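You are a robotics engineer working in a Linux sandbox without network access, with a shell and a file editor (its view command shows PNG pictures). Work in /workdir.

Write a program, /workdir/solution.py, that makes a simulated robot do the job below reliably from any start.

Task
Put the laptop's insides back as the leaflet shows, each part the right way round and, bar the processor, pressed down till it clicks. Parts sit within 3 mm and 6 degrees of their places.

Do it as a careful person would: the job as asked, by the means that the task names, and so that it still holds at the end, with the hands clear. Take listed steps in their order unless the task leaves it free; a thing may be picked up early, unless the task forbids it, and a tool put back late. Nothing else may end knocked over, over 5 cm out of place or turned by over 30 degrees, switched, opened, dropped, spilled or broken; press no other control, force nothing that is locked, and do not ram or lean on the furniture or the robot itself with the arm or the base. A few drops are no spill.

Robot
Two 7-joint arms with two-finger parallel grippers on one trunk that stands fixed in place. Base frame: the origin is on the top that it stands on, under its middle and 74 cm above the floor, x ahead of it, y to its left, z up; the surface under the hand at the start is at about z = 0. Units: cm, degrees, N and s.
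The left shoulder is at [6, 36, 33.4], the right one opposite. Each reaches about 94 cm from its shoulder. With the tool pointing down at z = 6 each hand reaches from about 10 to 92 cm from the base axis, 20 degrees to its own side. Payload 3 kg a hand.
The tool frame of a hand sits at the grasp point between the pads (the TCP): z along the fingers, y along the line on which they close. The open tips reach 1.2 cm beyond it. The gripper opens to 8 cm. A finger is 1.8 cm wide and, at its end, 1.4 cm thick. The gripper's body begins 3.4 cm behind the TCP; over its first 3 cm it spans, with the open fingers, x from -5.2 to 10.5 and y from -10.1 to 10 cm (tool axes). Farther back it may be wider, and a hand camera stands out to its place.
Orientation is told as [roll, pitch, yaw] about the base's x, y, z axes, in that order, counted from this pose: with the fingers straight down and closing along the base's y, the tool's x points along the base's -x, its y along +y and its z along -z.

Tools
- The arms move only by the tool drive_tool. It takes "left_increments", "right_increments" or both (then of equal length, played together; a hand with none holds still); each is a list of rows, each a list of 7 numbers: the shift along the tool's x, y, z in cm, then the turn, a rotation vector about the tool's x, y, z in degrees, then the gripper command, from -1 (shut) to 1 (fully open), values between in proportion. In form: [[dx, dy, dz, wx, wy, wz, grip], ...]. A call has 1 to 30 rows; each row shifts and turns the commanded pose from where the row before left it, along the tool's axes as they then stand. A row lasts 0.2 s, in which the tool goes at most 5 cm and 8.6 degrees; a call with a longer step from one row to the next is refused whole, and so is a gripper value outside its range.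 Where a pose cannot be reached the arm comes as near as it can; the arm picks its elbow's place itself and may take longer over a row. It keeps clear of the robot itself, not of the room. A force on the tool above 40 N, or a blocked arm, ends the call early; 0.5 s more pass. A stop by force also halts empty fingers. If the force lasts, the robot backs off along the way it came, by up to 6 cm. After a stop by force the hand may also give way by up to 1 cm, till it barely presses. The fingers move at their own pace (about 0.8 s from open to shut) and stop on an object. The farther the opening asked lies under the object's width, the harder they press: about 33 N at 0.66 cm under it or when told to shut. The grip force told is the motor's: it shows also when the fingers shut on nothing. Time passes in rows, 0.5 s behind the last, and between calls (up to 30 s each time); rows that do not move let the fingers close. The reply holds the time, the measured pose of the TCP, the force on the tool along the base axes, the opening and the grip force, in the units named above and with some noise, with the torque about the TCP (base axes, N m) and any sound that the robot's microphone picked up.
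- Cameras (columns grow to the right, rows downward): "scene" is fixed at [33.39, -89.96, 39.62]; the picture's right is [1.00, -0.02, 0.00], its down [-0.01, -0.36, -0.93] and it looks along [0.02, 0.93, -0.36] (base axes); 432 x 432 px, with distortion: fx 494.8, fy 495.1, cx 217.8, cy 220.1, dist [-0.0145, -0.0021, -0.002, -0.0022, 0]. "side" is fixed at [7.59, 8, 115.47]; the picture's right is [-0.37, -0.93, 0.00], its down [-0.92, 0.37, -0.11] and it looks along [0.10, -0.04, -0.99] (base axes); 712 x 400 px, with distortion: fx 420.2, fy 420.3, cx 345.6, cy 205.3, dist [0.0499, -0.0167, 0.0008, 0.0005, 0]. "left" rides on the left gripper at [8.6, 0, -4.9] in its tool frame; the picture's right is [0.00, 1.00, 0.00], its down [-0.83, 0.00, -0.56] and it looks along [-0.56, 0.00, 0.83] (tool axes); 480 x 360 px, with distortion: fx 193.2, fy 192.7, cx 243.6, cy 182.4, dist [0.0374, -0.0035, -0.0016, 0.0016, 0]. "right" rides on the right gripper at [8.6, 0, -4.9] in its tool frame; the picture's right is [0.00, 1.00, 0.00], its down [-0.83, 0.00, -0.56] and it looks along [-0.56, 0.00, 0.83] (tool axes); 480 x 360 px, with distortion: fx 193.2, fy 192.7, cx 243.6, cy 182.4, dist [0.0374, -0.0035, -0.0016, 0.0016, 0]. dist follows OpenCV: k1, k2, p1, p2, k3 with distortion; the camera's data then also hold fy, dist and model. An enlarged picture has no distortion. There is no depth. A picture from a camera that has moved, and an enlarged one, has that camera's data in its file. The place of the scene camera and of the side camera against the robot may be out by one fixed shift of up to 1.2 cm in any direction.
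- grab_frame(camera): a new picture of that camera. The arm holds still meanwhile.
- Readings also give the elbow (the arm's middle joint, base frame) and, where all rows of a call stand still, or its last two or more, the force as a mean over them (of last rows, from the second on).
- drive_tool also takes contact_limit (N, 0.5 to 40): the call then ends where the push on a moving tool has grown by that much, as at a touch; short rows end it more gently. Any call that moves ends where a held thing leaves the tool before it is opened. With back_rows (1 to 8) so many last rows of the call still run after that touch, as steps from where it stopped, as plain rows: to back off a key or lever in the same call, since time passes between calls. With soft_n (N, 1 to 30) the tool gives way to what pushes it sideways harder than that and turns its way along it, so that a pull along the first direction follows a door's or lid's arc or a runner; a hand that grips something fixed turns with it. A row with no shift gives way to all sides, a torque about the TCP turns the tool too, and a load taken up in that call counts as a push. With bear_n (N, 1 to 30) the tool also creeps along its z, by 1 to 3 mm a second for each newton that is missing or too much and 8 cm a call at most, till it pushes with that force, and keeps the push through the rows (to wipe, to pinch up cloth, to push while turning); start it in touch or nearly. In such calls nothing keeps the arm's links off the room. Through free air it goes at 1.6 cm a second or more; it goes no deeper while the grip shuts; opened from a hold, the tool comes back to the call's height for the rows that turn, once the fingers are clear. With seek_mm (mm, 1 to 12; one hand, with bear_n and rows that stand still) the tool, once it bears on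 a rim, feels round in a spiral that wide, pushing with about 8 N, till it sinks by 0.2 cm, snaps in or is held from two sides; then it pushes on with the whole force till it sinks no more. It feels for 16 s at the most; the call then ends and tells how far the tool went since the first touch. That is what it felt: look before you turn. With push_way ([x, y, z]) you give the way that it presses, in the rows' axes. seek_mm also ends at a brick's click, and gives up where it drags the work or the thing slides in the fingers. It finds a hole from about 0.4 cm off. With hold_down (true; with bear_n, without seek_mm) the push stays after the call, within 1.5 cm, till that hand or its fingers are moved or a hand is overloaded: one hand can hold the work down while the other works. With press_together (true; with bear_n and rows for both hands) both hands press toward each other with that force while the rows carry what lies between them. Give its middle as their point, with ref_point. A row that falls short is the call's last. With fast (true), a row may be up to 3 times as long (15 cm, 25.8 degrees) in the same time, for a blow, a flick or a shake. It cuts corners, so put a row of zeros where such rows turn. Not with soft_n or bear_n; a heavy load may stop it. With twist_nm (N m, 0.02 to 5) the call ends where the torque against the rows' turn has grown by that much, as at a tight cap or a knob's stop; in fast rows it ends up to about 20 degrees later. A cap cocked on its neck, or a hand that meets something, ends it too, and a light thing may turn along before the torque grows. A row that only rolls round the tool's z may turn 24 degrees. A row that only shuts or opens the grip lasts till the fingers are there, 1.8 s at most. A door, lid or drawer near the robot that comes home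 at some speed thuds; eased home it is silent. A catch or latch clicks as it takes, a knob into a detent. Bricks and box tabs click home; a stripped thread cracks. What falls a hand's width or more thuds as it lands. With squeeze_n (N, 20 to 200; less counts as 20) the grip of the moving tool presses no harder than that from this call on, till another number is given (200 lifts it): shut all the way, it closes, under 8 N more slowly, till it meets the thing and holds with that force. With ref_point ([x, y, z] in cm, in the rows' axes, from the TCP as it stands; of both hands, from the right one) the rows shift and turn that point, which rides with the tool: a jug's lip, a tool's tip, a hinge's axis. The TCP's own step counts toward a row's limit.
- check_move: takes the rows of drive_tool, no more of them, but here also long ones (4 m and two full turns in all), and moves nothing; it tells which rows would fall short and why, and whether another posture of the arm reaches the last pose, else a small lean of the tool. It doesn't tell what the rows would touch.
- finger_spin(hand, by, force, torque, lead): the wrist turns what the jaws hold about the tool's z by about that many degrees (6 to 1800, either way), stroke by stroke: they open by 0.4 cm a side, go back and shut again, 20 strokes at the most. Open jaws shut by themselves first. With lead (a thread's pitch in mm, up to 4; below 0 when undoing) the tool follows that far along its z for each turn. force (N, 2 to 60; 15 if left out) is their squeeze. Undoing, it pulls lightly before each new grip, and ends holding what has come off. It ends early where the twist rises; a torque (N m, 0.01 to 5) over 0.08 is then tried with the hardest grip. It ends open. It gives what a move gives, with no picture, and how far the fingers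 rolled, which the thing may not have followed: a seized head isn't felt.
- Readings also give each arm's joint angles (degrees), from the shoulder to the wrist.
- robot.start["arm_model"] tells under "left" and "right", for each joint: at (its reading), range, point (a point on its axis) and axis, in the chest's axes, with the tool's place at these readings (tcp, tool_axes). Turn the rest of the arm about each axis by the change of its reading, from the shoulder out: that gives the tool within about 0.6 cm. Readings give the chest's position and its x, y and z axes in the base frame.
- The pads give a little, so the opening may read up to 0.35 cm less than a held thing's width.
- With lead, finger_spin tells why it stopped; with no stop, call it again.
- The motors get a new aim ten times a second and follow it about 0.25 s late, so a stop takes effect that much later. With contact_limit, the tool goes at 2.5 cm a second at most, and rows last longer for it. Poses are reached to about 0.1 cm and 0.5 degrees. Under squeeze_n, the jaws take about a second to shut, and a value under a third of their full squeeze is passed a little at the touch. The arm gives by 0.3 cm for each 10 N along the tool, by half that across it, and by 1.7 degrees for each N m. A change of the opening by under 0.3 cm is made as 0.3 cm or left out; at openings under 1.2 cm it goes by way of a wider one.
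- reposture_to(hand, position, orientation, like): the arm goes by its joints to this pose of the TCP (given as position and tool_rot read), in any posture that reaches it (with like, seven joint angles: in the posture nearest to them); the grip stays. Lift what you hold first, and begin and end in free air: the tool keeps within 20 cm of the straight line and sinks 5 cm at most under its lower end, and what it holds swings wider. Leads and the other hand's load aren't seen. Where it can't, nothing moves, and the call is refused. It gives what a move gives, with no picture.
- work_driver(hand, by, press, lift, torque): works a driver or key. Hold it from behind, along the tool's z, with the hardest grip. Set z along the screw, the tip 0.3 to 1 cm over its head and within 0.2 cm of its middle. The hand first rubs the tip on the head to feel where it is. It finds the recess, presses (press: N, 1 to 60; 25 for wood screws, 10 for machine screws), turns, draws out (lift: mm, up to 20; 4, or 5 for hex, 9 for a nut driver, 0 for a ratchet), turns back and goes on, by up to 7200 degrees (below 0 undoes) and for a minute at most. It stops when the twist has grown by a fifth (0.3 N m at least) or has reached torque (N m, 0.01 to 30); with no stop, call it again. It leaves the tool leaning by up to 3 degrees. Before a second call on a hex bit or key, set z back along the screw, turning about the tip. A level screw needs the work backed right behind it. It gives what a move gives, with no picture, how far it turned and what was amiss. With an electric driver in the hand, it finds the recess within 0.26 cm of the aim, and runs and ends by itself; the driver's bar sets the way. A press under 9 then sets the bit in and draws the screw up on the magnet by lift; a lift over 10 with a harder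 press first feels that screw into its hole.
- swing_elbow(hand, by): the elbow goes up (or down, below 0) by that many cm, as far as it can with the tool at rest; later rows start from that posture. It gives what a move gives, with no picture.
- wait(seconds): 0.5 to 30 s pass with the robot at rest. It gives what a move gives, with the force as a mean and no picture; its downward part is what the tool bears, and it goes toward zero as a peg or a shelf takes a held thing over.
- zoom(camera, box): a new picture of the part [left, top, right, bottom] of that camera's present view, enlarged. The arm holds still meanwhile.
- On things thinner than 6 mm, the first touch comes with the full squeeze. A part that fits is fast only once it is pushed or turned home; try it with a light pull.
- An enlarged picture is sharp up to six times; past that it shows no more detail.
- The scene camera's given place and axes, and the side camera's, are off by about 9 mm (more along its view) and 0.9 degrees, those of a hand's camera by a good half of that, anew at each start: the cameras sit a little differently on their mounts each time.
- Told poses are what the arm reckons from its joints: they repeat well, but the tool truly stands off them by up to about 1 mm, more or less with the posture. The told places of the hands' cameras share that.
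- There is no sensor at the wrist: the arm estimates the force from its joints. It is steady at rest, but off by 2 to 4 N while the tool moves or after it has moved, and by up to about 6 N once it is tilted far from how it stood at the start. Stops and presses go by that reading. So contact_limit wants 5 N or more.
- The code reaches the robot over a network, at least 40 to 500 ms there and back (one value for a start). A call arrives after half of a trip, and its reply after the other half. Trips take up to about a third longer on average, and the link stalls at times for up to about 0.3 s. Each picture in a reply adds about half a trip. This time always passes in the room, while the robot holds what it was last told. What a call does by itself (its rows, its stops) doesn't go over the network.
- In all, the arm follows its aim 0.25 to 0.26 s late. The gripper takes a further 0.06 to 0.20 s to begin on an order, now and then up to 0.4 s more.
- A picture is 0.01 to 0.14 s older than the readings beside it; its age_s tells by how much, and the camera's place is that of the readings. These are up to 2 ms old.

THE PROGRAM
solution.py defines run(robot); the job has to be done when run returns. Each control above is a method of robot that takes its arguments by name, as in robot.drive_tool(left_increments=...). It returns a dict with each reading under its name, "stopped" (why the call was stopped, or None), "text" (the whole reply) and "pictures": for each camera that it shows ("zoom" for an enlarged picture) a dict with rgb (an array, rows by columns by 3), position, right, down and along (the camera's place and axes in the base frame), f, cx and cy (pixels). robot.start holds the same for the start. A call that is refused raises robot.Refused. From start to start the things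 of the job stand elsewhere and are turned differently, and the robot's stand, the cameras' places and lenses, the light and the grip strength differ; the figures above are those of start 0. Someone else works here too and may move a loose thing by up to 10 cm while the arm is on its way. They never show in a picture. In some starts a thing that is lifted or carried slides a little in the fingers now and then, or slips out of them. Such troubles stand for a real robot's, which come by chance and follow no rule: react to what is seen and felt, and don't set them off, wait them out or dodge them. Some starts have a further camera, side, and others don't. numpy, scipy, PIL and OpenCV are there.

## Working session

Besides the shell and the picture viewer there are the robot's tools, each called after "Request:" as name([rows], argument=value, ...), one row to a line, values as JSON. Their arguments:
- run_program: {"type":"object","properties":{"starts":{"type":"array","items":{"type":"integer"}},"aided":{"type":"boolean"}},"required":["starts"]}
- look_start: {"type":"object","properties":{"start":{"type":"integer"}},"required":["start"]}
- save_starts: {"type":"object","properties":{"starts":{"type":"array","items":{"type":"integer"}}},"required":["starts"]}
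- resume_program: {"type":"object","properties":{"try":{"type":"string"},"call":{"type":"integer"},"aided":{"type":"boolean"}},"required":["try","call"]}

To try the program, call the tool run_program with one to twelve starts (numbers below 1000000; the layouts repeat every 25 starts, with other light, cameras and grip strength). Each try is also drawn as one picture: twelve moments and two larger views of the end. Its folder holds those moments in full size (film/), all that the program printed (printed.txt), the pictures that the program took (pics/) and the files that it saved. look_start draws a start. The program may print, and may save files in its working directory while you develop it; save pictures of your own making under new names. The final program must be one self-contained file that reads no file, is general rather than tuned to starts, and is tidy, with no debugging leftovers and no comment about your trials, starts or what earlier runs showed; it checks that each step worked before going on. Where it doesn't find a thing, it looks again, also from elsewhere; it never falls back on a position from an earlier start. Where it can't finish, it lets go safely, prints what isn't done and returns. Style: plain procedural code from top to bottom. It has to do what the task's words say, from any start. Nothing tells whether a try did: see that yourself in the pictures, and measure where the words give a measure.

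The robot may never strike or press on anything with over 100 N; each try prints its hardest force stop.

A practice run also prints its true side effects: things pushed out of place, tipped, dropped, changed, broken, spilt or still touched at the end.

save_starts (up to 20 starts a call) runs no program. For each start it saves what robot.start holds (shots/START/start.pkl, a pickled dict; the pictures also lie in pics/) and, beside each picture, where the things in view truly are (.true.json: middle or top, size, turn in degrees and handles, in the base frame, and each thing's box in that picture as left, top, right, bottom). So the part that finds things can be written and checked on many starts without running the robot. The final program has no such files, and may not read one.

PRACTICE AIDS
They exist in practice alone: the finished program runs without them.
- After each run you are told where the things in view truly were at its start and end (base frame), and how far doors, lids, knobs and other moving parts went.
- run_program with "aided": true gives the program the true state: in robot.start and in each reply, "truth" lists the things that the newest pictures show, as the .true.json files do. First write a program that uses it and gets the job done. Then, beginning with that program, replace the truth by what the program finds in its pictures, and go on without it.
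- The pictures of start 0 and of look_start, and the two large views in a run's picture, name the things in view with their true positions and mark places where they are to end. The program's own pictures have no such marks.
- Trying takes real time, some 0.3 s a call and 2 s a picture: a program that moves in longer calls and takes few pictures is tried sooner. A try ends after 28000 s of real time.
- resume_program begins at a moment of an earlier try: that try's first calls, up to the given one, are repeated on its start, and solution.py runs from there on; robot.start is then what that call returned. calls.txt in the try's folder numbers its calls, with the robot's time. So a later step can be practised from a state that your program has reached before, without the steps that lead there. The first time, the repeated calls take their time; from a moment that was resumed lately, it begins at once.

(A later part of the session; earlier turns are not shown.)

```bash
cd /workdir; cat src/c_fit.py src/d_arm.py
```

```text
# ---------------------------------------------------------------- fitting shapes to pictures

MOUNT = {"left": np.eye(4), "right": np.eye(4)}  # how each hand camera sits, against its told place
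WHITE_BALANCE = {"left": np.ones(3), "right": np.ones(3)}


def view_of(picture, hand):
    told = np.eye(4)
    axes = np.array([picture["right"], picture["down"], picture["along"]], float).T
    told[:3, :3] = Rotation.from_matrix(axes).as_matrix()
    told[:3, 3] = picture["position"]
    return Record(rgb=np.float32(picture["rgb"]), told=told, hand=hand, f=picture["f"],
                  centre=np.array([picture["cx"], picture["cy"]]), blurred={}, hiding=[])


def camera_of(view):
    return view.told @ MOUNT[view.hand]


def project(view, points):
    local = apply(inverse(camera_of(view)), points)
    return view.centre + view.f * local[..., :2] / np.maximum(local[..., 2:], 0.1)


def in_picture(view, pixels, margin=2):
    return np.all((pixels > margin) & (pixels < np.array(view.rgb.shape[1::-1]) - 1 - margin), axis=-1)


def colours_at(view, pixels, blur):
    blur = round(max(blur, 0.7) * 2) / 2
    if blur not in view.blurred:
        view.blurred[blur] = cv2.GaussianBlur(view.rgb, (0, 0), blur)
    found = cv2.remap(view.blurred[blur], np.float32(pixels), None, cv2.INTER_LINEAR, borderMode=cv2.BORDER_REPLICATE)
    return found * np.float32(WHITE_BALANCE[view.hand])


def likeness(seen, colour):
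    """0 to 1: whether a face of this colour can look so, allowing for shade and sheen."""
    light, own_light = seen.mean(-1, keepdims=True), colour.mean(-1, keepdims=True)
    hue, own_hue = (seen - light) / (light + 25), (colour - own_light) / (own_light + 25)
    depth = np.clip(dot(hue, own_hue) / (dot(own_hue, own_hue) + 1e-4), 0.4, 1.35)
    shiny = np.all(colour == STEEL, axis=-1)
    hue_off = np.linalg.norm(hue - depth[..., None] * own_hue, axis=-1)
    hue_off = np.maximum(hue_off - np.where(shiny, 0.16, 0.05 + 0.1 * np.linalg.norm(own_hue, axis=-1)), 0) / 0.08
    light_off = np.abs(np.log((light + 20) / (own_light + 20))[..., 0] + 0.1)
    light_off = np.maximum(light_off - np.where(shiny, 0.7, 0.4), 0) / 0.2
    return np.nan_to_num(np.exp(-0.5 * (hue_off ** 2 + light_off ** 2)), nan=1.0)


def unhidden(view, points):
    """Which points the camera sees past the things that are known to stand in its way."""
    eye = camera_of(view)[:3, 3]
    free = in_picture(view, project(view, points))
    for body, pose in view.hiding:
        if free.any():
            origin = apply(inverse(pose), eye)
            free[free] = cast(body, origin, apply(inverse(pose), points[free]) - origin)[0] > 0.995
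    return free


def outline(body, eye, spacing, sidestep):
    """Points on the edges that show from the eye, with the colours on either side."""
    facing = body.planes[:, :3] @ eye + body.planes[:, 3] > 0
    a, b = body.sides.T
    sharp = dot(body.planes[a, :3], body.planes[b, :3]) < 0.65
    shown = np.where(sharp, facing[a] | facing[b], facing[a] != facing[b]) & np.isfinite(body.colours[a, 0])
    span = body.ends[:, 1] - body.ends[:, 0]
    length = np.linalg.norm(span, axis=1)
    count = np.where(shown, np.ceil(np.sqrt(length * np.minimum(length, 3.0)) / spacing), 0).astype(int)
    edge = np.repeat(np.arange(len(count)), count)
    share = (np.arange(len(edge)) - (np.cumsum(count) - count)[edge] + 0.5) / count[edge]
    points = body.ends[edge, 0] + share[:, None] * span[edge]
    across = unit(np.cross(points - eye, span[edge]))
    faces = np.stack([cast(body, eye, points + side * sidestep * across - eye)[1] for side in (-1, 1)], 1)
    own = np.where(sharp[edge, None], (faces == a[edge, None]) | (faces == b[edge, None]),
                   (faces >= 0) & (body.owner[faces] == body.owner[a[edge], None]))
    colours = np.where(faces[..., None] >= 0, body.colours[faces], np.nan)
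    normals = body.planes[faces, :3]
    contrast = np.linalg.norm(colours[:, 0] - colours[:, 1], axis=1) / 70
    contrast += 0.3 * np.linalg.norm(normals[:, 0] - normals[:, 1], axis=1)
    weight = np.clip(np.nan_to_num(contrast, nan=1.0), 0, 1) * np.minimum(length[edge] / spacing, 1)
    keep = own.any(1) & (weight > 0.05) & ~np.any((faces >= 0) & np.isnan(colours[..., 0]), axis=1)
    return Record(points=points[keep], across=across[keep], along=unit(span[edge])[keep], edge=edge[keep],
                  colours=colours[keep], weight=weight[keep])


STEPS = np.arange(-15, 16)


def edge_matches(body, pose, view, reach):
    """For points on the body's edges: the steps in colour that lie across them, within reach."""
    camera = camera_of(view)
    eye = apply(inverse(pose), camera[:3, 3])
    pixel = np.linalg.norm(eye) / view.f
    spacing = np.linalg.norm(body.high - body.low) ** 0.5 * (0.06 + 0.12 * reach)
    edges = outline(body, eye, spacing, max(1.2 * pixel, reach / 12))
    points = apply(pose, edges.points)
    seen = unhidden(view, points)
    if seen.sum() < 3:
        return None
    points, colours, weight = points[seen], edges.colours[seen], edges.weight[seen]
    pixels = project(view, points)
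    along = unit(project(view, points + 0.01 * edges.along[seen] @ pose[:3, :3].T) - pixels)
    normal = along[:, ::-1] * [1, -1]
    normal *= np.sign(dot(normal, project(view, points + 0.01 * edges.across[seen] @ pose[:3, :3].T) - pixels))[:, None]
    local = apply(inverse(camera), points)
    scale = view.f / local[:, 2]
    stride = max(reach / 12 / pixel, 0.7)
    line = pixels[:, None] + stride * STEPS[:, None] * normal[:, None]
    taps = [colours_at(view, line + k * 1.5 * max(stride, 1.2) * along[:, None], 0.6 * stride) for k in (-1, 0, 1)]
    profile = sum(taps) / 3
    level = np.log(profile + 25)
    rise = level[:, 2:] - level[:, :-2]
    size = np.linalg.norm(rise, axis=-1)
    slant = np.linalg.norm(np.log(taps[2] + 25) - np.log(taps[0] + 25), axis=-1)[:, 3:-3] * stride / max(stride, 1.2)
    before, peak, after = size[:, 1:-3], size[:, 2:-2], size[:, 3:-1]
    offset = STEPS[3:-3] + 0.5 * np.clip((before - after) / np.minimum(before + after - 2 * peak, -1e-6), -1, 1)
    strength = (peak > before) * (peak >= after) * peak ** 2 / (peak ** 2 + 0.06 ** 2 + 2 * slant ** 2)
    strength *= 0.75 + 0.25 * peak / (peak + 0.2)
    strength *= 0.25 + 0.75 * likeness(profile[:, :-6], colours[:, :1]) * likeness(profile[:, 6:], colours[:, 1:])
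    expected = np.log(colours[:, 1] + 25) - np.log(colours[:, 0] + 25)
    sure = (np.linalg.norm(expected, axis=1) > 0.45) & ~np.all(colours == STEEL, axis=2).any(1)
    strength[sure[:, None] & (dot(rise[:, 2:-2], expected[:, None]) < 0)] *= 0.15
    strength *= in_picture(view, line[:, 3:-3])
    pull = np.c_[normal, -dot(normal, local[:, :2]) / local[:, 2]]
    base_pull = pull @ camera[:3, :3].T
    return Record(offset=offset * (stride / scale)[:, None], strength=strength, weight=weight, stride=stride / scale,
                  by_pose=np.c_[base_pull, np.radians(np.cross(points - pose[:3, 3], base_pull))],
                  by_mount=-np.c_[pull, np.radians(np.cross(local, pull))],
                  share=weight.sum() / edges.weight.sum(), edge=edges.edge[seen], pixels=pixels, normal=normal)


def all_matches(body, pose, views, reach):
    found = [match for match in (edge_matches(body, pose, view, reach) for view in views) if match]
    return found and Record(**{key: np.concatenate([np.atleast_1d(vars(match)[key]) for match in found])
                               for key in vars(found[0])})


def best_step(match, slopes, stiffness, centre):
    """Random search for the step that brings most edge points onto steps in the picture."""
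    table = np.maximum(match.strength, 0.7 * maximum_filter1d(match.strength, 3, axis=1))
    table = np.maximum(table, 0.3 * maximum_filter1d(match.strength, 5, axis=1)) * match.weight[:, None]
    table = np.pad(table, ((0, 0), (1, 1))).astype(np.float32)
    rate = np.float32(slopes / match.stride[:, None])
    middle = table.shape[1] // 2
    spread = np.linalg.inv(stiffness + (rate.T * match.weight) @ rate / match.weight.sum() / 9)
    best = np.zeros(slopes.shape[1])
    for count in (900, 400, 300):
        steps = np.r_[[best], RANDOM.multivariate_normal(best, spread, count)]
        index = np.clip(np.float32(steps) @ rate.T + middle + 0.5, 0, 2 * middle).astype(int)
        score = table[np.arange(len(table)), index].sum(1) / match.weight.sum()
        score -= 0.01 * dot((steps - centre) @ stiffness, steps - centre)
        top = steps[np.argsort(-score)[:25]]
        best, spread = top[0], 0.6 * np.cov(top.T) + 0.05 * spread
    return best


def polished_step(match, slopes, stiffness, centre, step):
    """Robust least squares on the nearest steps in the picture."""
    for width in (2.0, 1.5, 1.5, 1.2, 1.2):
        miss = (match.offset - (slopes @ step)[:, None]) / (width * match.stride[:, None])
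        claim = match.strength * np.exp(-0.5 * miss ** 2)
        nearest = np.arange(len(claim)), claim.argmax(1)
        weight = match.weight * claim[nearest] / (4 * match.stride) ** 2
        step = np.linalg.solve((slopes.T * weight) @ slopes + stiffness,
                               slopes.T @ (weight * match.offset[nearest]) + stiffness @ centre)
    return step


def fit(body, start, views, doubt, reaches=(0.6, 0.3, 0.15)):
    """The pose near start that suits the views. Doubt is how far off start may be: 3 shifts, 3 turns."""
    stiffness = np.diag(1 / np.square(doubt)) if np.ndim(doubt) == 1 else np.linalg.inv(doubt)
    pose = start
    for reach in reaches:
        match = all_matches(body, pose, views, reach)
        if not match:
            break
        centre = difference(start, pose)
        step = best_step(match, match.by_pose, stiffness, centre) if reach > 0.2 else np.zeros(6)
        pose = nudged(pose, polished_step(match, match.by_pose, stiffness, centre, step))
    return pose


def edge_score(body, pose, views, slack=0.04):
    """0 to 1: how much of the body's outline the views show where the pose puts it."""
    match = all_matches(body, pose, views, 4 * slack)
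    if not match or match.share.sum() < 0.3:
        return 0.0
    claim = match.strength * np.exp(-0.5 * (match.offset / np.maximum(slack, match.stride)[:, None]) ** 2)
    return float(np.average(claim.max(1), weights=match.weight))


def calibrate_mount(hand, body, pose, views, reaches):
    """Fits the mount of a hand camera, together with the pose of a body seen from several sides."""
    stiffness = np.diag(1 / np.square([1, 1, 1, 2, 2, 2] * 2))
    for reach in reaches:
        match = all_matches(body, pose, views, reach)
        step = polished_step(match, np.c_[match.by_pose, match.by_mount], stiffness, np.zeros(12), np.zeros(12))
        pose = nudged(pose, step[:6])
        MOUNT[hand] = MOUNT[hand] @ shift(*step[6:9]) @ turn(*step[9:])
    return pose
# ---------------------------------------------------------------- the arms

HANDS = ("right", "left")
SIDE = {"right": -1, "left": 1}
JOINT_RANGE = np.array([[-164, 164], [-99, 99], [-164, 164], [6, 174], [-164, 164], [-33, 179], [-209, 119]])
TIP = 1.24  # from the grasp point to the fingertips
CAMERA = np.array([[0, -0.83, -0.56, 8.6], [1, 0, 0, 0], [0, -0.56, 0.83, -4.9], [0, 0, 0, 1]])
DOWN = turn(y=180)
ROBOT = Record(api=None, now=None, busy=None, opening={"left": 8.0, "right": 8.0}, held={"left": None, "right": None}, clicks=0)


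class Trouble(Exception):
    """A step did not go as it should."""


def call(control, **arguments):
    reply = getattr(ROBOT.api, control)(**arguments)
    if "time_s" in reply and "left_position" in reply:
        ROBOT.now = reply
    ROBOT.clicks += any(line.startswith("heard") and ("snap" in line or "click" in line) for line in reply["text"].splitlines())
    return reply


def tool_pose(hand):
    pose = shift(*ROBOT.now[hand + "_position"])
    pose[:3, :3] = Rotation.from_euler("xyz", ROBOT.now[hand + "_tool_rot"], degrees=True).as_matrix()
    return pose @ DOWN


def pointing(place, yaw, pitch=0.0):
    """Tool pose with the fingers down; pitch swings them toward the camera's side."""
    return shift(*place) @ turn(z=yaw) @ turn(y=pitch) @ DOWN


def shoulder(hand):
    return np.array([6.0, 36.0 * SIDE[hand], 33.4])


def bearing(hand, place):
    return np.degrees(np.arctan2(*(place - shoulder(hand))[1::-1]))


def signed_angle(a, b, axis):
    return np.degrees(np.arctan2(dot(np.cross(a, b), axis), dot(a, b)))


def posture(hand, pose):
    """The easiest elbow-up posture that reaches the tool pose, or None."""
    base, mirror = shoulder(hand), -SIDE[hand]
    x, y, z = pose[:3, :3].T
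    roll = np.arange(-200, 111, 5.0)
    outward = np.outer(-np.cos(np.radians(roll)), x) + np.outer(np.sin(np.radians(mirror * roll)), y)
    wrist = pose[:3, 3] - 20.7 * z - 8.8 * outward
    wrist_axis = np.cross(outward, z)
    span = np.linalg.norm(base - wrist, axis=1)
    home = (base - wrist) / span[:, None]
    upper, fore = np.hypot(31.6, 8.25), np.hypot(38.4, 8.25)
    upper_crank, fore_crank = np.arctan2(8.25, 31.6), np.arctan2(8.25, 38.4)
    flat = home - dot(home, wrist_axis)[:, None] * wrist_axis
    with np.errstate(invalid="ignore", divide="ignore"):
        bend = np.pi + upper_crank + fore_crank - np.arccos((upper ** 2 + fore ** 2 - span ** 2) / (2 * upper * fore))
        opening = np.arccos((fore ** 2 + span ** 2 - upper ** 2) / (2 * fore * span)) + fore_crank
        cosine = (np.cos(opening) / np.linalg.norm(flat, axis=1))[:, None]
        back = unit(flat) * cosine + np.cross(wrist_axis, unit(flat)) * np.sqrt(1 - cosine ** 2)
        elbow_axis = unit(np.cross(home, back))
        elbow = wrist + 38.4 * back - 8.25 * np.cross(elbow_axis, back)
        rising = unit(elbow - base) * np.cos(upper_crank) - np.cross(elbow_axis, unit(elbow - base)) * np.sin(upper_crank)
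        facing = unit(np.cross(elbow_axis, UP) * [1, 1, 0])
        lean = np.sign(dot(rising, facing))[:, None]
        heading = unit(lean * rising * [1, 1, 0] + 0.02 * facing)
        joints = np.c_[mirror * np.degrees(np.arctan2(heading[:, 1], heading[:, 0])),
                       lean[:, 0] * np.degrees(np.arccos(rising[:, 2])),
                       mirror * signed_angle(np.cross(UP, heading), elbow_axis, rising), np.degrees(bend),
                       mirror * signed_angle(elbow_axis, wrist_axis, -back), signed_angle(-back, z, wrist_axis), roll]
    margin = np.minimum(joints - JOINT_RANGE[:, 0], JOINT_RANGE[:, 1] - joints)
    swing = np.degrees(np.abs(np.arcsin(elbow_axis[:, 2])))
    strain = swing / 25 + np.sum(np.maximum(0, 1 - margin / 25) ** 2, axis=1) + np.maximum(0, 75 - joints[:, 3]) / 20
    clear = np.min([np.linalg.norm((wrist - shoulder(other))[:, :2], axis=1) for other in HANDS], axis=0) > 16
    possible = (margin.min(1) > 3) & (joints[:, 3] > 45) & (swing < 35) & (wrist[:, 2] > 9) & clear
    if not possible.any():
        return None
    best = np.argmin(np.where(possible, strain, np.inf))
    return Record(joints=joints[best], elbow=elbow[best], wrist=wrist[best], strain=strain[best])


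def rows_along(hand, start, poses, pace=4.5, swing=8.0):
    rows = []
    for goal in poses:
        distance, angle = gap(goal, start)
        if distance < 0.01 and angle < 0.05 and (rows or goal is not poses[-1]):
            continue
        count = int(max(1, np.ceil(distance / pace), np.ceil(angle / swing)))
        step = difference(goal, start) / count
        for _ in range(count):
            rows.append([*map(float, np.r_[step[:3] @ start[:3, :3], step[3:] @ start[:3, :3]]), ROBOT.opening[hand] / 4 - 1])
            start = nudged(start, step)
    return rows


def drive(hand, *poses, pace=4.5, **options):
    """Moves the tool straight through the poses. Tells why it was stopped, if it was."""
    rows = rows_along(hand, tool_pose(hand), poses, pace)
    for first in range(0, len(rows), 30):
        stopped = call("drive_tool", **{hand + "_increments": rows[first:first + 30]}, **options)["stopped"]
        if stopped:
            return stopped
    return None


def in_reach(hand, poses):
    """Asks the robot whether the tool can go straight through these poses from where it is."""
    picked = [poses[index] for index in np.unique(np.round(np.linspace(0, len(poses) - 1, 30)).astype(int))]
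    rows = rows_along(hand, tool_pose(hand), picked, pace=400, swing=360)
    text = call("check_move", **{hand + "_increments": rows})["text"]
    if "every row is in reach" not in text: print("   CHECK", hand, tool_pose(hand)[:3, 3], poses[-1][:3, 3], ROBOT.now[hand + "_joint angles"], posture(hand, poses[-1]).joints, len(rows), text[:600])
    return "every row is in reach" in text


def set_fingers(hand, opening, **options):
    ROBOT.opening[hand] = float(np.clip(opening, 0, 8))
    call("drive_tool", **{hand + "_increments": [[0, 0, 0, 0, 0, 0, ROBOT.opening[hand] / 4 - 1]]}, **options)
    return ROBOT.now[hand + "_grip_width"]


def look(hand, target, width):
    """An enlarged picture that takes in about that many cm round the target."""
    local = apply(inverse(tool_pose(hand) @ CAMERA), target)
    half = int(np.clip(97 * width / max(local[2], 1) * np.linalg.norm(local) / max(local[2], 1), 40, 236)) // 4 * 4
    extent = np.array([half, half * 3 // 4])
    middle = np.clip([242, 181] + 193 * local[:2] / max(local[2], 1), extent, [480, 360] - extent).astype(int)
    reply = call("zoom", camera=hand, box=[*map(int, middle - extent), *map(int, middle + extent)])
    return view_of(reply["pictures"]["zoom"], hand)
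```

```bash
cd /workdir; cat src/e_room.py src/f_find.py src/g_parts.py
```

```text
# ---------------------------------------------------------------- the room, and moving through it

CELL, CORNER, MAP_SIZE = 0.1, np.array([-20.0, -100.0]), (1150, 1950)
ROOM = Record(fixed=np.zeros(MAP_SIZE, np.float32), case={}, board=None, parts=[])


def stamp(heights, body, pose):
    """Raises the height map to the top of the body."""
    planes = body.planes @ inverse(pose)
    for index, (corners, _) in enumerate(body.solids):
        cells = (apply(pose, corners)[:, :2] - CORNER) / CELL
        (x0, y0), (x1, y1) = np.clip([cells.min(0), cells.max(0) + 2], 0, MAP_SIZE).astype(int)
        x, y = CORNER[0] + CELL * np.arange(x0, x1)[:, None], CORNER[1] + CELL * np.arange(y0, y1)
        top, bottom = np.inf, -np.inf
        for a, b, c, d in planes[body.owner == index]:
            level = -(a * x + b * y + d - 0.03 * np.hypot(a, b)) / (c if abs(c) > 1e-6 else 1e-6)
            top, bottom = (np.minimum(top, level), bottom) if c > -1e-6 else (top, np.maximum(bottom, level))
        heights[x0:x1, y0:y1] = np.maximum(heights[x0:x1, y0:y1], np.where(top > bottom, top, 0))


def height_maps(without=None):
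    """The heights of all that is known: as they are, and widened by margins."""
    heights = ROOM.fixed.copy()
    for part in ROOM.parts:
        if part.pose is not None and part is not without:
            stamp(heights, part.kind.body, part.pose)
    return Record(plain=heights, **{name: cv2.dilate(heights, np.ones((cells, cells)))
                                    for name, cells in (("sharp", 3), ("roomy", 7), ("wide", 21))})


def height_at(heights, points):
    cells = np.clip((points[..., :2] - CORNER) / CELL + 0.5, 0, np.array(MAP_SIZE) - 1).astype(int)
    return heights[cells[..., 0], cells[..., 1]]


def room_below(heights, pose, points):
    points = apply(pose, points)
    return float(np.min(points[:, 2] - height_at(heights, points)))


def skin(solids, spacing):
    """Points all over the outside of the solids."""
    found = []
    for corners, _ in solids:
        for a, b, c in corners[ConvexHull(corners).simplices]:
            count = int(np.linalg.norm([a - b, b - c, c - a], axis=1).max() / spacing) + 2
            u, v = np.mgrid[:count + 1, :count + 1].reshape(2, -1, 1) / count
            found.append((a + u * (b - a) + v * (c - a))[(u + v)[:, 0] < 1.001])
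    found = np.concatenate(found)
    return found[np.unique(np.round(found / spacing * 1.2), axis=0, return_index=True)[1]]


FINGER = [joined(box(-0.75, 0.75, 0, 1.4, 1.2, TIP, None), box(-0.9, 0.9, 0, 1.4, -1.0, 1.1, None)),
          joined(box(-0.9, 0.9, 0.8, 1.4, -1.1, -1.0, None), box(-1.05, 1.05, 1.0, 2.7, -3.4, -2.8, None))]
PALM = [joined(box(-1.4, 1.4, -9.8, 9.8, -3.5, -3.4, None), box(-3.1, 3.1, -10.3, 10.3, -12.5, -9, None)),
        box(-5.6, -3, -1.8, 1.8, -11.5, -6, None),
        joined(*[box(x, x + 0.1, -1.5, 1.5, z, z + 0.1, None) for x, z in ((10.5, -5.8), (12.5, -9), (7.6, -7.2), (3, -13))]),
        disc(0, 0, 6.5, -26, -12, None)]
FINGER_POINTS = np.r_[skin(FINGER, 0.25), FINGER[0][0]]
PALM_POINTS = skin(PALM, 1.5)


def finger_points(opening):
    one = FINGER_POINTS + [0, opening / 2, 0]
    return np.r_[one, one * [1, -1, 1]]


def hand_shape(opening):
    fingers = [((corners + [0, opening / 2, 0]) * [1, side, 1], None) for corners, _ in FINGER for side in (-1, 1)]
    return shape(fingers + PALM[:1])


def outer_points(hand):
    """Points on the hand and on what it holds, in the tool frame."""
    points = np.r_[PALM_POINTS, finger_points(ROBOT.opening[hand])[::12]]
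    part = ROBOT.held[hand]
    return points if part is None else np.r_[points, apply(part.in_hand, part.kind.points)]


def heading_of(pose):
    """The tool's turn about the upright, and its lean apart from that turn."""
    lean = pose @ DOWN
    yaw = np.degrees(np.arctan2(lean[1, 0] - lean[0, 1], lean[0, 0] + lean[1, 1]))
    return yaw, rotation_of(turn(z=-yaw) @ lean)


def way_across(hand, start, goal, roll, height, band):
    """Poses from above start to above goal that keep off the shoulder and within the wrist's range."""
    ends = np.array([start[:3, 3], goal[:3, 3]])
    (yaw, lean), (last_yaw, last_lean) = heading_of(start), heading_of(goal)
    spin = bearing(hand, ends[1]) - bearing(hand, ends[0]) + SIDE[hand] * (roll - ROBOT.now[hand + "_joint angles"][6])
    spin += (last_yaw - yaw - spin + 180) % 360 - 180
    radii = np.linalg.norm((ends - shoulder(hand))[:, :2], axis=1)
    count = int(max(1, np.ceil(np.linalg.norm(ends[1] - ends[0]) / 4), np.ceil(abs(spin) / 7.5)))
    poses = []
    for share in np.linspace(0, 1, count + 1):
        outward = (ends[0] + share * (ends[1] - ends[0]) - shoulder(hand)) * [1, 1, 0]
        least = min(radii[0] + share * (radii[1] - radii[0]), 34)
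        x, y, _ = shoulder(hand) + unit(outward) * max(np.linalg.norm(outward), least)
        place = shift(np.clip(x, *band), y, max(height, ends[0, 2] + share * (ends[1, 2] - ends[0, 2])))
        poses.append(place @ turn(z=yaw + share * spin) @ turn(*(lean + share * (last_lean - lean))) @ DOWN)
    lifted = raised(start, poses[0][2, 3] - start[2, 3]), raised(goal, poses[-1][2, 3] - goal[2, 3])
    return [*between(lifted[0], poses[0]), *poses, *between(lifted[1], poses[-1])[::-1]]


def between(start, end):
    count = int(np.ceil(gap(end, start)[0] / 4 - 0.01))
    return [nudged(start, difference(end, start) * index / count) for index in range(count)]


def raised(pose, by):
    return shift(z=by) @ pose


def arrived(hand, goal):
    distance, angle = gap(tool_pose(hand), goal)
    return distance < 0.7 and angle < 3


def clear_ways(hand, goal, roll, maps):
    """Ways to the goal that keep clear of all that is known: the lowest one in each band of x."""
    start, points = tool_pose(hand), outer_points(hand)
    for lowest, band in [(3, (-9, 90)), (3, (22, 52)), (3, (30, 45)), (17, (36, 38))]:
        for height in range(lowest, lowest + 22, 2):
            way = way_across(hand, start, goal, roll, height, band)
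            if all(room_below(maps.wide, pose, points) > 1.8 for pose in way):
                yield way
                break


def stretch(hand, maps):
    """Takes the hand into free air and the arm into its easiest posture."""
    free = pointing((42, 26 * SIDE[hand], 24), 0)
    joints = posture(hand, free).joints
    way = next(clear_ways(hand, free, joints[6], maps), None)
    if way is None or drive(hand, *way, free) or gap(tool_pose(hand), free)[0] > 12:
        raise Trouble(f"the {hand} hand cannot get into free air")
    try:
        call("reposture_to", hand=hand, position=list(free[:3, 3]), orientation=[0, 0, 0], like=list(joints))
    except ROBOT.api.Refused:
        raise Trouble(f"the {hand} arm cannot take up its posture")


def travel(hand, goal, maps=None, onward=()):
    """Goes up, across and down to the goal, if the arm can go on from there to the onward poses."""
    maps, stance = maps or height_maps(), posture(hand, goal)
    if stance is None:
        raise Trouble(f"the {hand} hand cannot reach {goal[:3, 3].round()}")
    for stretched in (False, True):
        way = next((way for way in clear_ways(hand, goal, stance.joints[6], maps) if in_reach(hand, [*way, goal, *onward])), None)
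        if way or stretched:
            break
        print("   STRETCH")
        stretch(hand, maps)
    if way is None:
        raise Trouble(f"the {hand} hand has no way to {goal[:3, 3].round()}")
    rise = difference(goal, way[-1])[2]
    stopped = drive(hand, *way, *[raised(goal, height) for height in (1.5, 0) if height <= abs(rise)])
    if not stopped and not arrived(hand, goal):
        stopped = drive(hand, goal, pace=2)
    if np.linalg.norm(ROBOT.now[hand + "_elbow"] - stance.elbow) > 12: print("   ELBOW", goal[:3, 3], ROBOT.now[hand + "_joint angles"], stance.joints)
    if stopped or not arrived(hand, goal):
        raise Trouble(f"the {hand} hand did not get to {goal[:3, 3].round()}: {stopped or 'it fell short'}")


def use(hand):
    """Takes the other hand out of the way."""
    ROBOT.busy, other = hand, HANDS[hand == "right"]
    rest = pointing((36, 62 * SIDE[other], 36), 40 * SIDE[other])
    if gap(tool_pose(other), rest)[0] > 3:
        travel(other, rest)


def aimed_at(target, distance, yaw, pitch):
    """The tool pose whose camera sees the target from that distance, clear of the fingers."""
    pose = pointing((0, 0, 0), yaw, pitch)
    sight = apply(pose, [-np.sin(np.radians(28)), 0, np.cos(np.radians(28))])
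    return shift(*(target - distance * sight - apply(pose, CAMERA[:3, 3]))) @ pose


def within_reach(hand, pose, maps, clearance=2.0):
    return room_below(maps.wide, pose, outer_points(hand)) > clearance and posture(hand, pose)


def line_is_free(maps, eye, target):
    points = target + np.linspace(0.2, 1, 30)[:, None] * (eye - target)
    return bool(np.all(points[:, 2] > height_at(maps.plain, points)))


def vantage(hand, target, distance, maps, sidesteps=(0,), leaning=28, turned=0):
    """Tool poses, side by side, from which to look at the target; None if there are none."""
    choices = sorted((abs(pitch - leaning) / 12 + abs(yaw - turned) / 50, yaw, pitch)
                     for yaw in range(-150, 181, 30) for pitch in (28, 16, 40, 4, 52, -8, 64, -20))
    for _, yaw, pitch in choices:
        middle = aimed_at(target, distance, bearing(hand, target) + yaw, pitch)
        poses = [middle @ shift(y=sidestep) for sidestep in sidesteps]
        stances = [line_is_free(maps, (pose @ CAMERA)[:3, 3], target) and within_reach(hand, pose, maps) for pose in poses]
        if all(stance and stance.strain < 1.5 for stance in stances):
            return poses
    return None


def picture_of(hand, target, width):
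    view = look(hand, target, width)
    view.hiding = [(hand_shape(ROBOT.now[hand + "_grip_width"]), tool_pose(hand))]
    return view
# ---------------------------------------------------------------- searching pictures for shapes

def from_above(view, level, cell, window):
    """The view laid flat on a level, within the window (x0, x1, y0, y1)."""
    xs, ys = np.arange(window[0], window[1], cell), np.arange(window[2], window[3], cell)
    points = np.stack(np.meshgrid(xs, ys, [level], indexing="ij"), -1)[:, :, 0]
    pixels = project(view, points)
    pixel = np.linalg.norm(points.mean((0, 1)) - camera_of(view)[:3, 3]) / view.f
    seen = unhidden(view, points.reshape(-1, 3)).reshape(points.shape[:2])
    return Record(rgb=colours_at(view, pixels, 0.4 * cell / pixel), seen=seen, cell=cell,
                  origin=points[0, 0], layers={})


MARGIN = 60


def layer(flat, key):
    """How well each spot shows an edge of one of eight directions, or a colour."""
    if key not in flat.layers:
        if isinstance(key, tuple):
            response = cv2.blur(likeness(flat.rgb, np.float32(key)), (2, 2))
        else:
            if "slope" not in flat.layers:
                level = np.log(flat.rgb + 25)
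                slope = np.sum((cv2.Sobel(level, -1, 0, 1) + 1j * cv2.Sobel(level, -1, 1, 0)) ** 2, axis=-1) / 16
                flat.layers["slope"] = slope / (np.abs(slope) + 0.1 ** 2)
            slope = flat.layers["slope"]
            response = np.maximum(np.real(slope * np.exp(-1j * key * np.pi / 4)), 0) ** 3 / (np.abs(slope) ** 2 + 1e-6)
            response = cv2.dilate(np.float32(response), np.ones((3, 3)))
            response = response - 0.5 * cv2.blur(response, (11, 11))
        flat.layers[key] = np.pad(np.float32(np.where(flat.seen, response, 0.25)), MARGIN, constant_values=0.25)
    return flat.layers[key]


def pattern_of(body, rest, cell):
    """Edge points and colour spots of the body, as it looks from above when it lies in the rest pose."""
    eye = apply(inverse(rest), [0, 0, 200.0])
    edges = outline(body, eye, cell, cell / 2)
    chosen = np.searchsorted(np.cumsum(edges.weight), np.linspace(0, edges.weight.sum(), 58)[1:-1])
    along = edges.along[chosen] @ rest[:3, :3].T
    corners = apply(rest, body.corners)
    spots = np.c_[RANDOM.uniform(corners.min(0)[:2], corners.max(0)[:2], (600, 2)), np.zeros(600)]
    faces = cast(body, eye, apply(inverse(rest), spots) - eye)[1]
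    colours = np.nan_to_num(np.where(faces[:, None] >= 0, body.colours[faces], 0))
    patches = [(tuple(colour), spots[np.all(colours == colour, axis=1)]) for colour in np.unique(colours, axis=0) if colour.any()]
    patches = [(colour, found[:int(np.sqrt(len(found)))]) for colour, found in patches if len(found) > 8]
    return Record(points=apply(rest, edges.points[chosen]), normals=np.arctan2(along[:, 1], along[:, 0]) + np.pi / 2,
                  patches=patches, radius=np.linalg.norm(corners[:, :2], axis=1).max(), rest=rest)


def likely_poses(flat, pattern, period, count):
    """The best places and turns for the pattern in the flattened view, with their scores."""
    rows, columns = flat.seen.shape
    best, best_yaw = np.zeros((rows, columns), np.float32), np.zeros((rows, columns))
    spots = sum(len(found) for _, found in pattern.patches)
    for yaw in np.linspace(0, period, int(period / min(12, np.degrees(2.2 * flat.cell / pattern.radius))) + 1, endpoint=False):
        directions = np.round((pattern.normals + np.radians(yaw)) * 8 / np.pi).astype(int) % 8
        groups = [zip(map(int, directions), apply(turn(z=yaw), pattern.points)),
                  [(colour, point) for colour, found in pattern.patches for point in apply(turn(z=yaw), found)]]
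        sums = np.zeros((2, rows, columns), np.float32)
        for total, group in zip(sums, groups):
            for key, point in group:
                i, j = MARGIN + round(point[0] / flat.cell), MARGIN + round(point[1] / flat.cell)
                total += layer(flat, key)[i:i + rows, j:j + columns]
        score = np.maximum(sums[0], 0) / len(directions) * (sums[1] / spots) ** 2
        best_yaw[score > best] = yaw
        best = np.maximum(best, score)
    peaks = np.argwhere(flat.seen & (best == cv2.dilate(best, np.ones((9, 9)))))
    peaks = sorted(map(tuple, peaks), key=lambda peak: -best[peak])[:count]
    return [(float(best[peak]), shift(*(flat.origin[:2] + flat.cell * np.array(peak))) @ turn(z=best_yaw[peak]) @ pattern.rest)
            for peak in peaks]
# ---------------------------------------------------------------- the parts, in the order of the leaflet

def kind_of_part(name, solids, period, handles, base, *seats):
    """Period is the turn after which it looks the same; handles are the solids to grip it by."""
    body = shape(solids)
    return Record(name=name, body=body, period=period, handles=handles, base=base, seats=[shift(*seat) for seat in seats],
                  points=skin(solids, 1.0), size=float(np.max(body.high - body.low)), middle=(body.low + body.high) / 2)


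KINDS = [kind_of_part("main board", BOARD, 360, [1], "case", (1.47, 4.75, 1.5)),
         kind_of_part("processor", PROCESSOR, 360, [0], "board", (-4.84, 1.63, 0.52)),
         kind_of_part("cooling fan", FAN, 360, [0], "case", (-12.2, 2.0, 1.28)),
         kind_of_part("heat sink", SINK, 360, [1, 5], "board", (-4.84, 1.63, 0.91)),
         kind_of_part("coin cell", COIN, 30, [0], "board", (-1.26, -3.57, 0.52)),
         kind_of_part("radio card", RADIO, 360, [0], "board", (-6.03, -3.48, 0.52)),
         kind_of_part("memory stick", MEMORY, 360, [0], "board", (4.57, 2.93, 0.52), (4.57, -2.67, 0.52)),
         kind_of_part("lid hinge", HINGE, 180, [1, 0], "case", (-12.6, 9.38, 1.28), (13.15, 9.38, 1.28)),
         kind_of_part("port board", PORTS, 360, [0, 1, 2], "case", (13.95, 0.8, 1.28)),
         kind_of_part("power jack", JACK, 360, [0], "case", (14.55, 5.58, 1.28)),
         kind_of_part("flat battery", BATTERY, 360, [0], "case", (4.48, -6.29, 1.28)),
         kind_of_part("hard drive", DRIVE, 360, [0], "case", (-8.12, -6.29, 1.28)),
         kind_of_part("speaker", SPEAKER, 180, [0], "case", (-14.29, -6.78, 1.28), (14.26, -6.78, 1.28))]
KIND = {kind.name: kind for kind in KINDS}
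BASES = {"case": shape(CASE), "board": KIND["main board"].body}


def new_part(kind, seat):
    return Record(kind=kind, name=kind.name, seat=seat, pose=None, in_hand=None, seated=False)


def part_named(name):
    return next(part for part in ROOM.parts if part.name == name)


def middle_of(part):
    return apply(part.pose, part.kind.middle)


def base_pose(hand, part):
    """The pose of the case or the board that takes the part, as this hand knows it."""
    return ROOM.case[hand] if part.kind.base == "case" else ROOM.case[hand] @ ROOM.board


def doubt_about(pose, frame, sizes):
    """Covariance of a pose that may have shifted along and turned about the frame's axes by those sizes."""
    axes = frame[:3, :3]
    lever = np.radians(np.cross(axes.T, pose[:3, 3] - frame[:3, 3])).T
    slopes = np.block([[axes, lever], [np.zeros((3, 3)), axes]]) * sizes
    return slopes @ slopes.T
```

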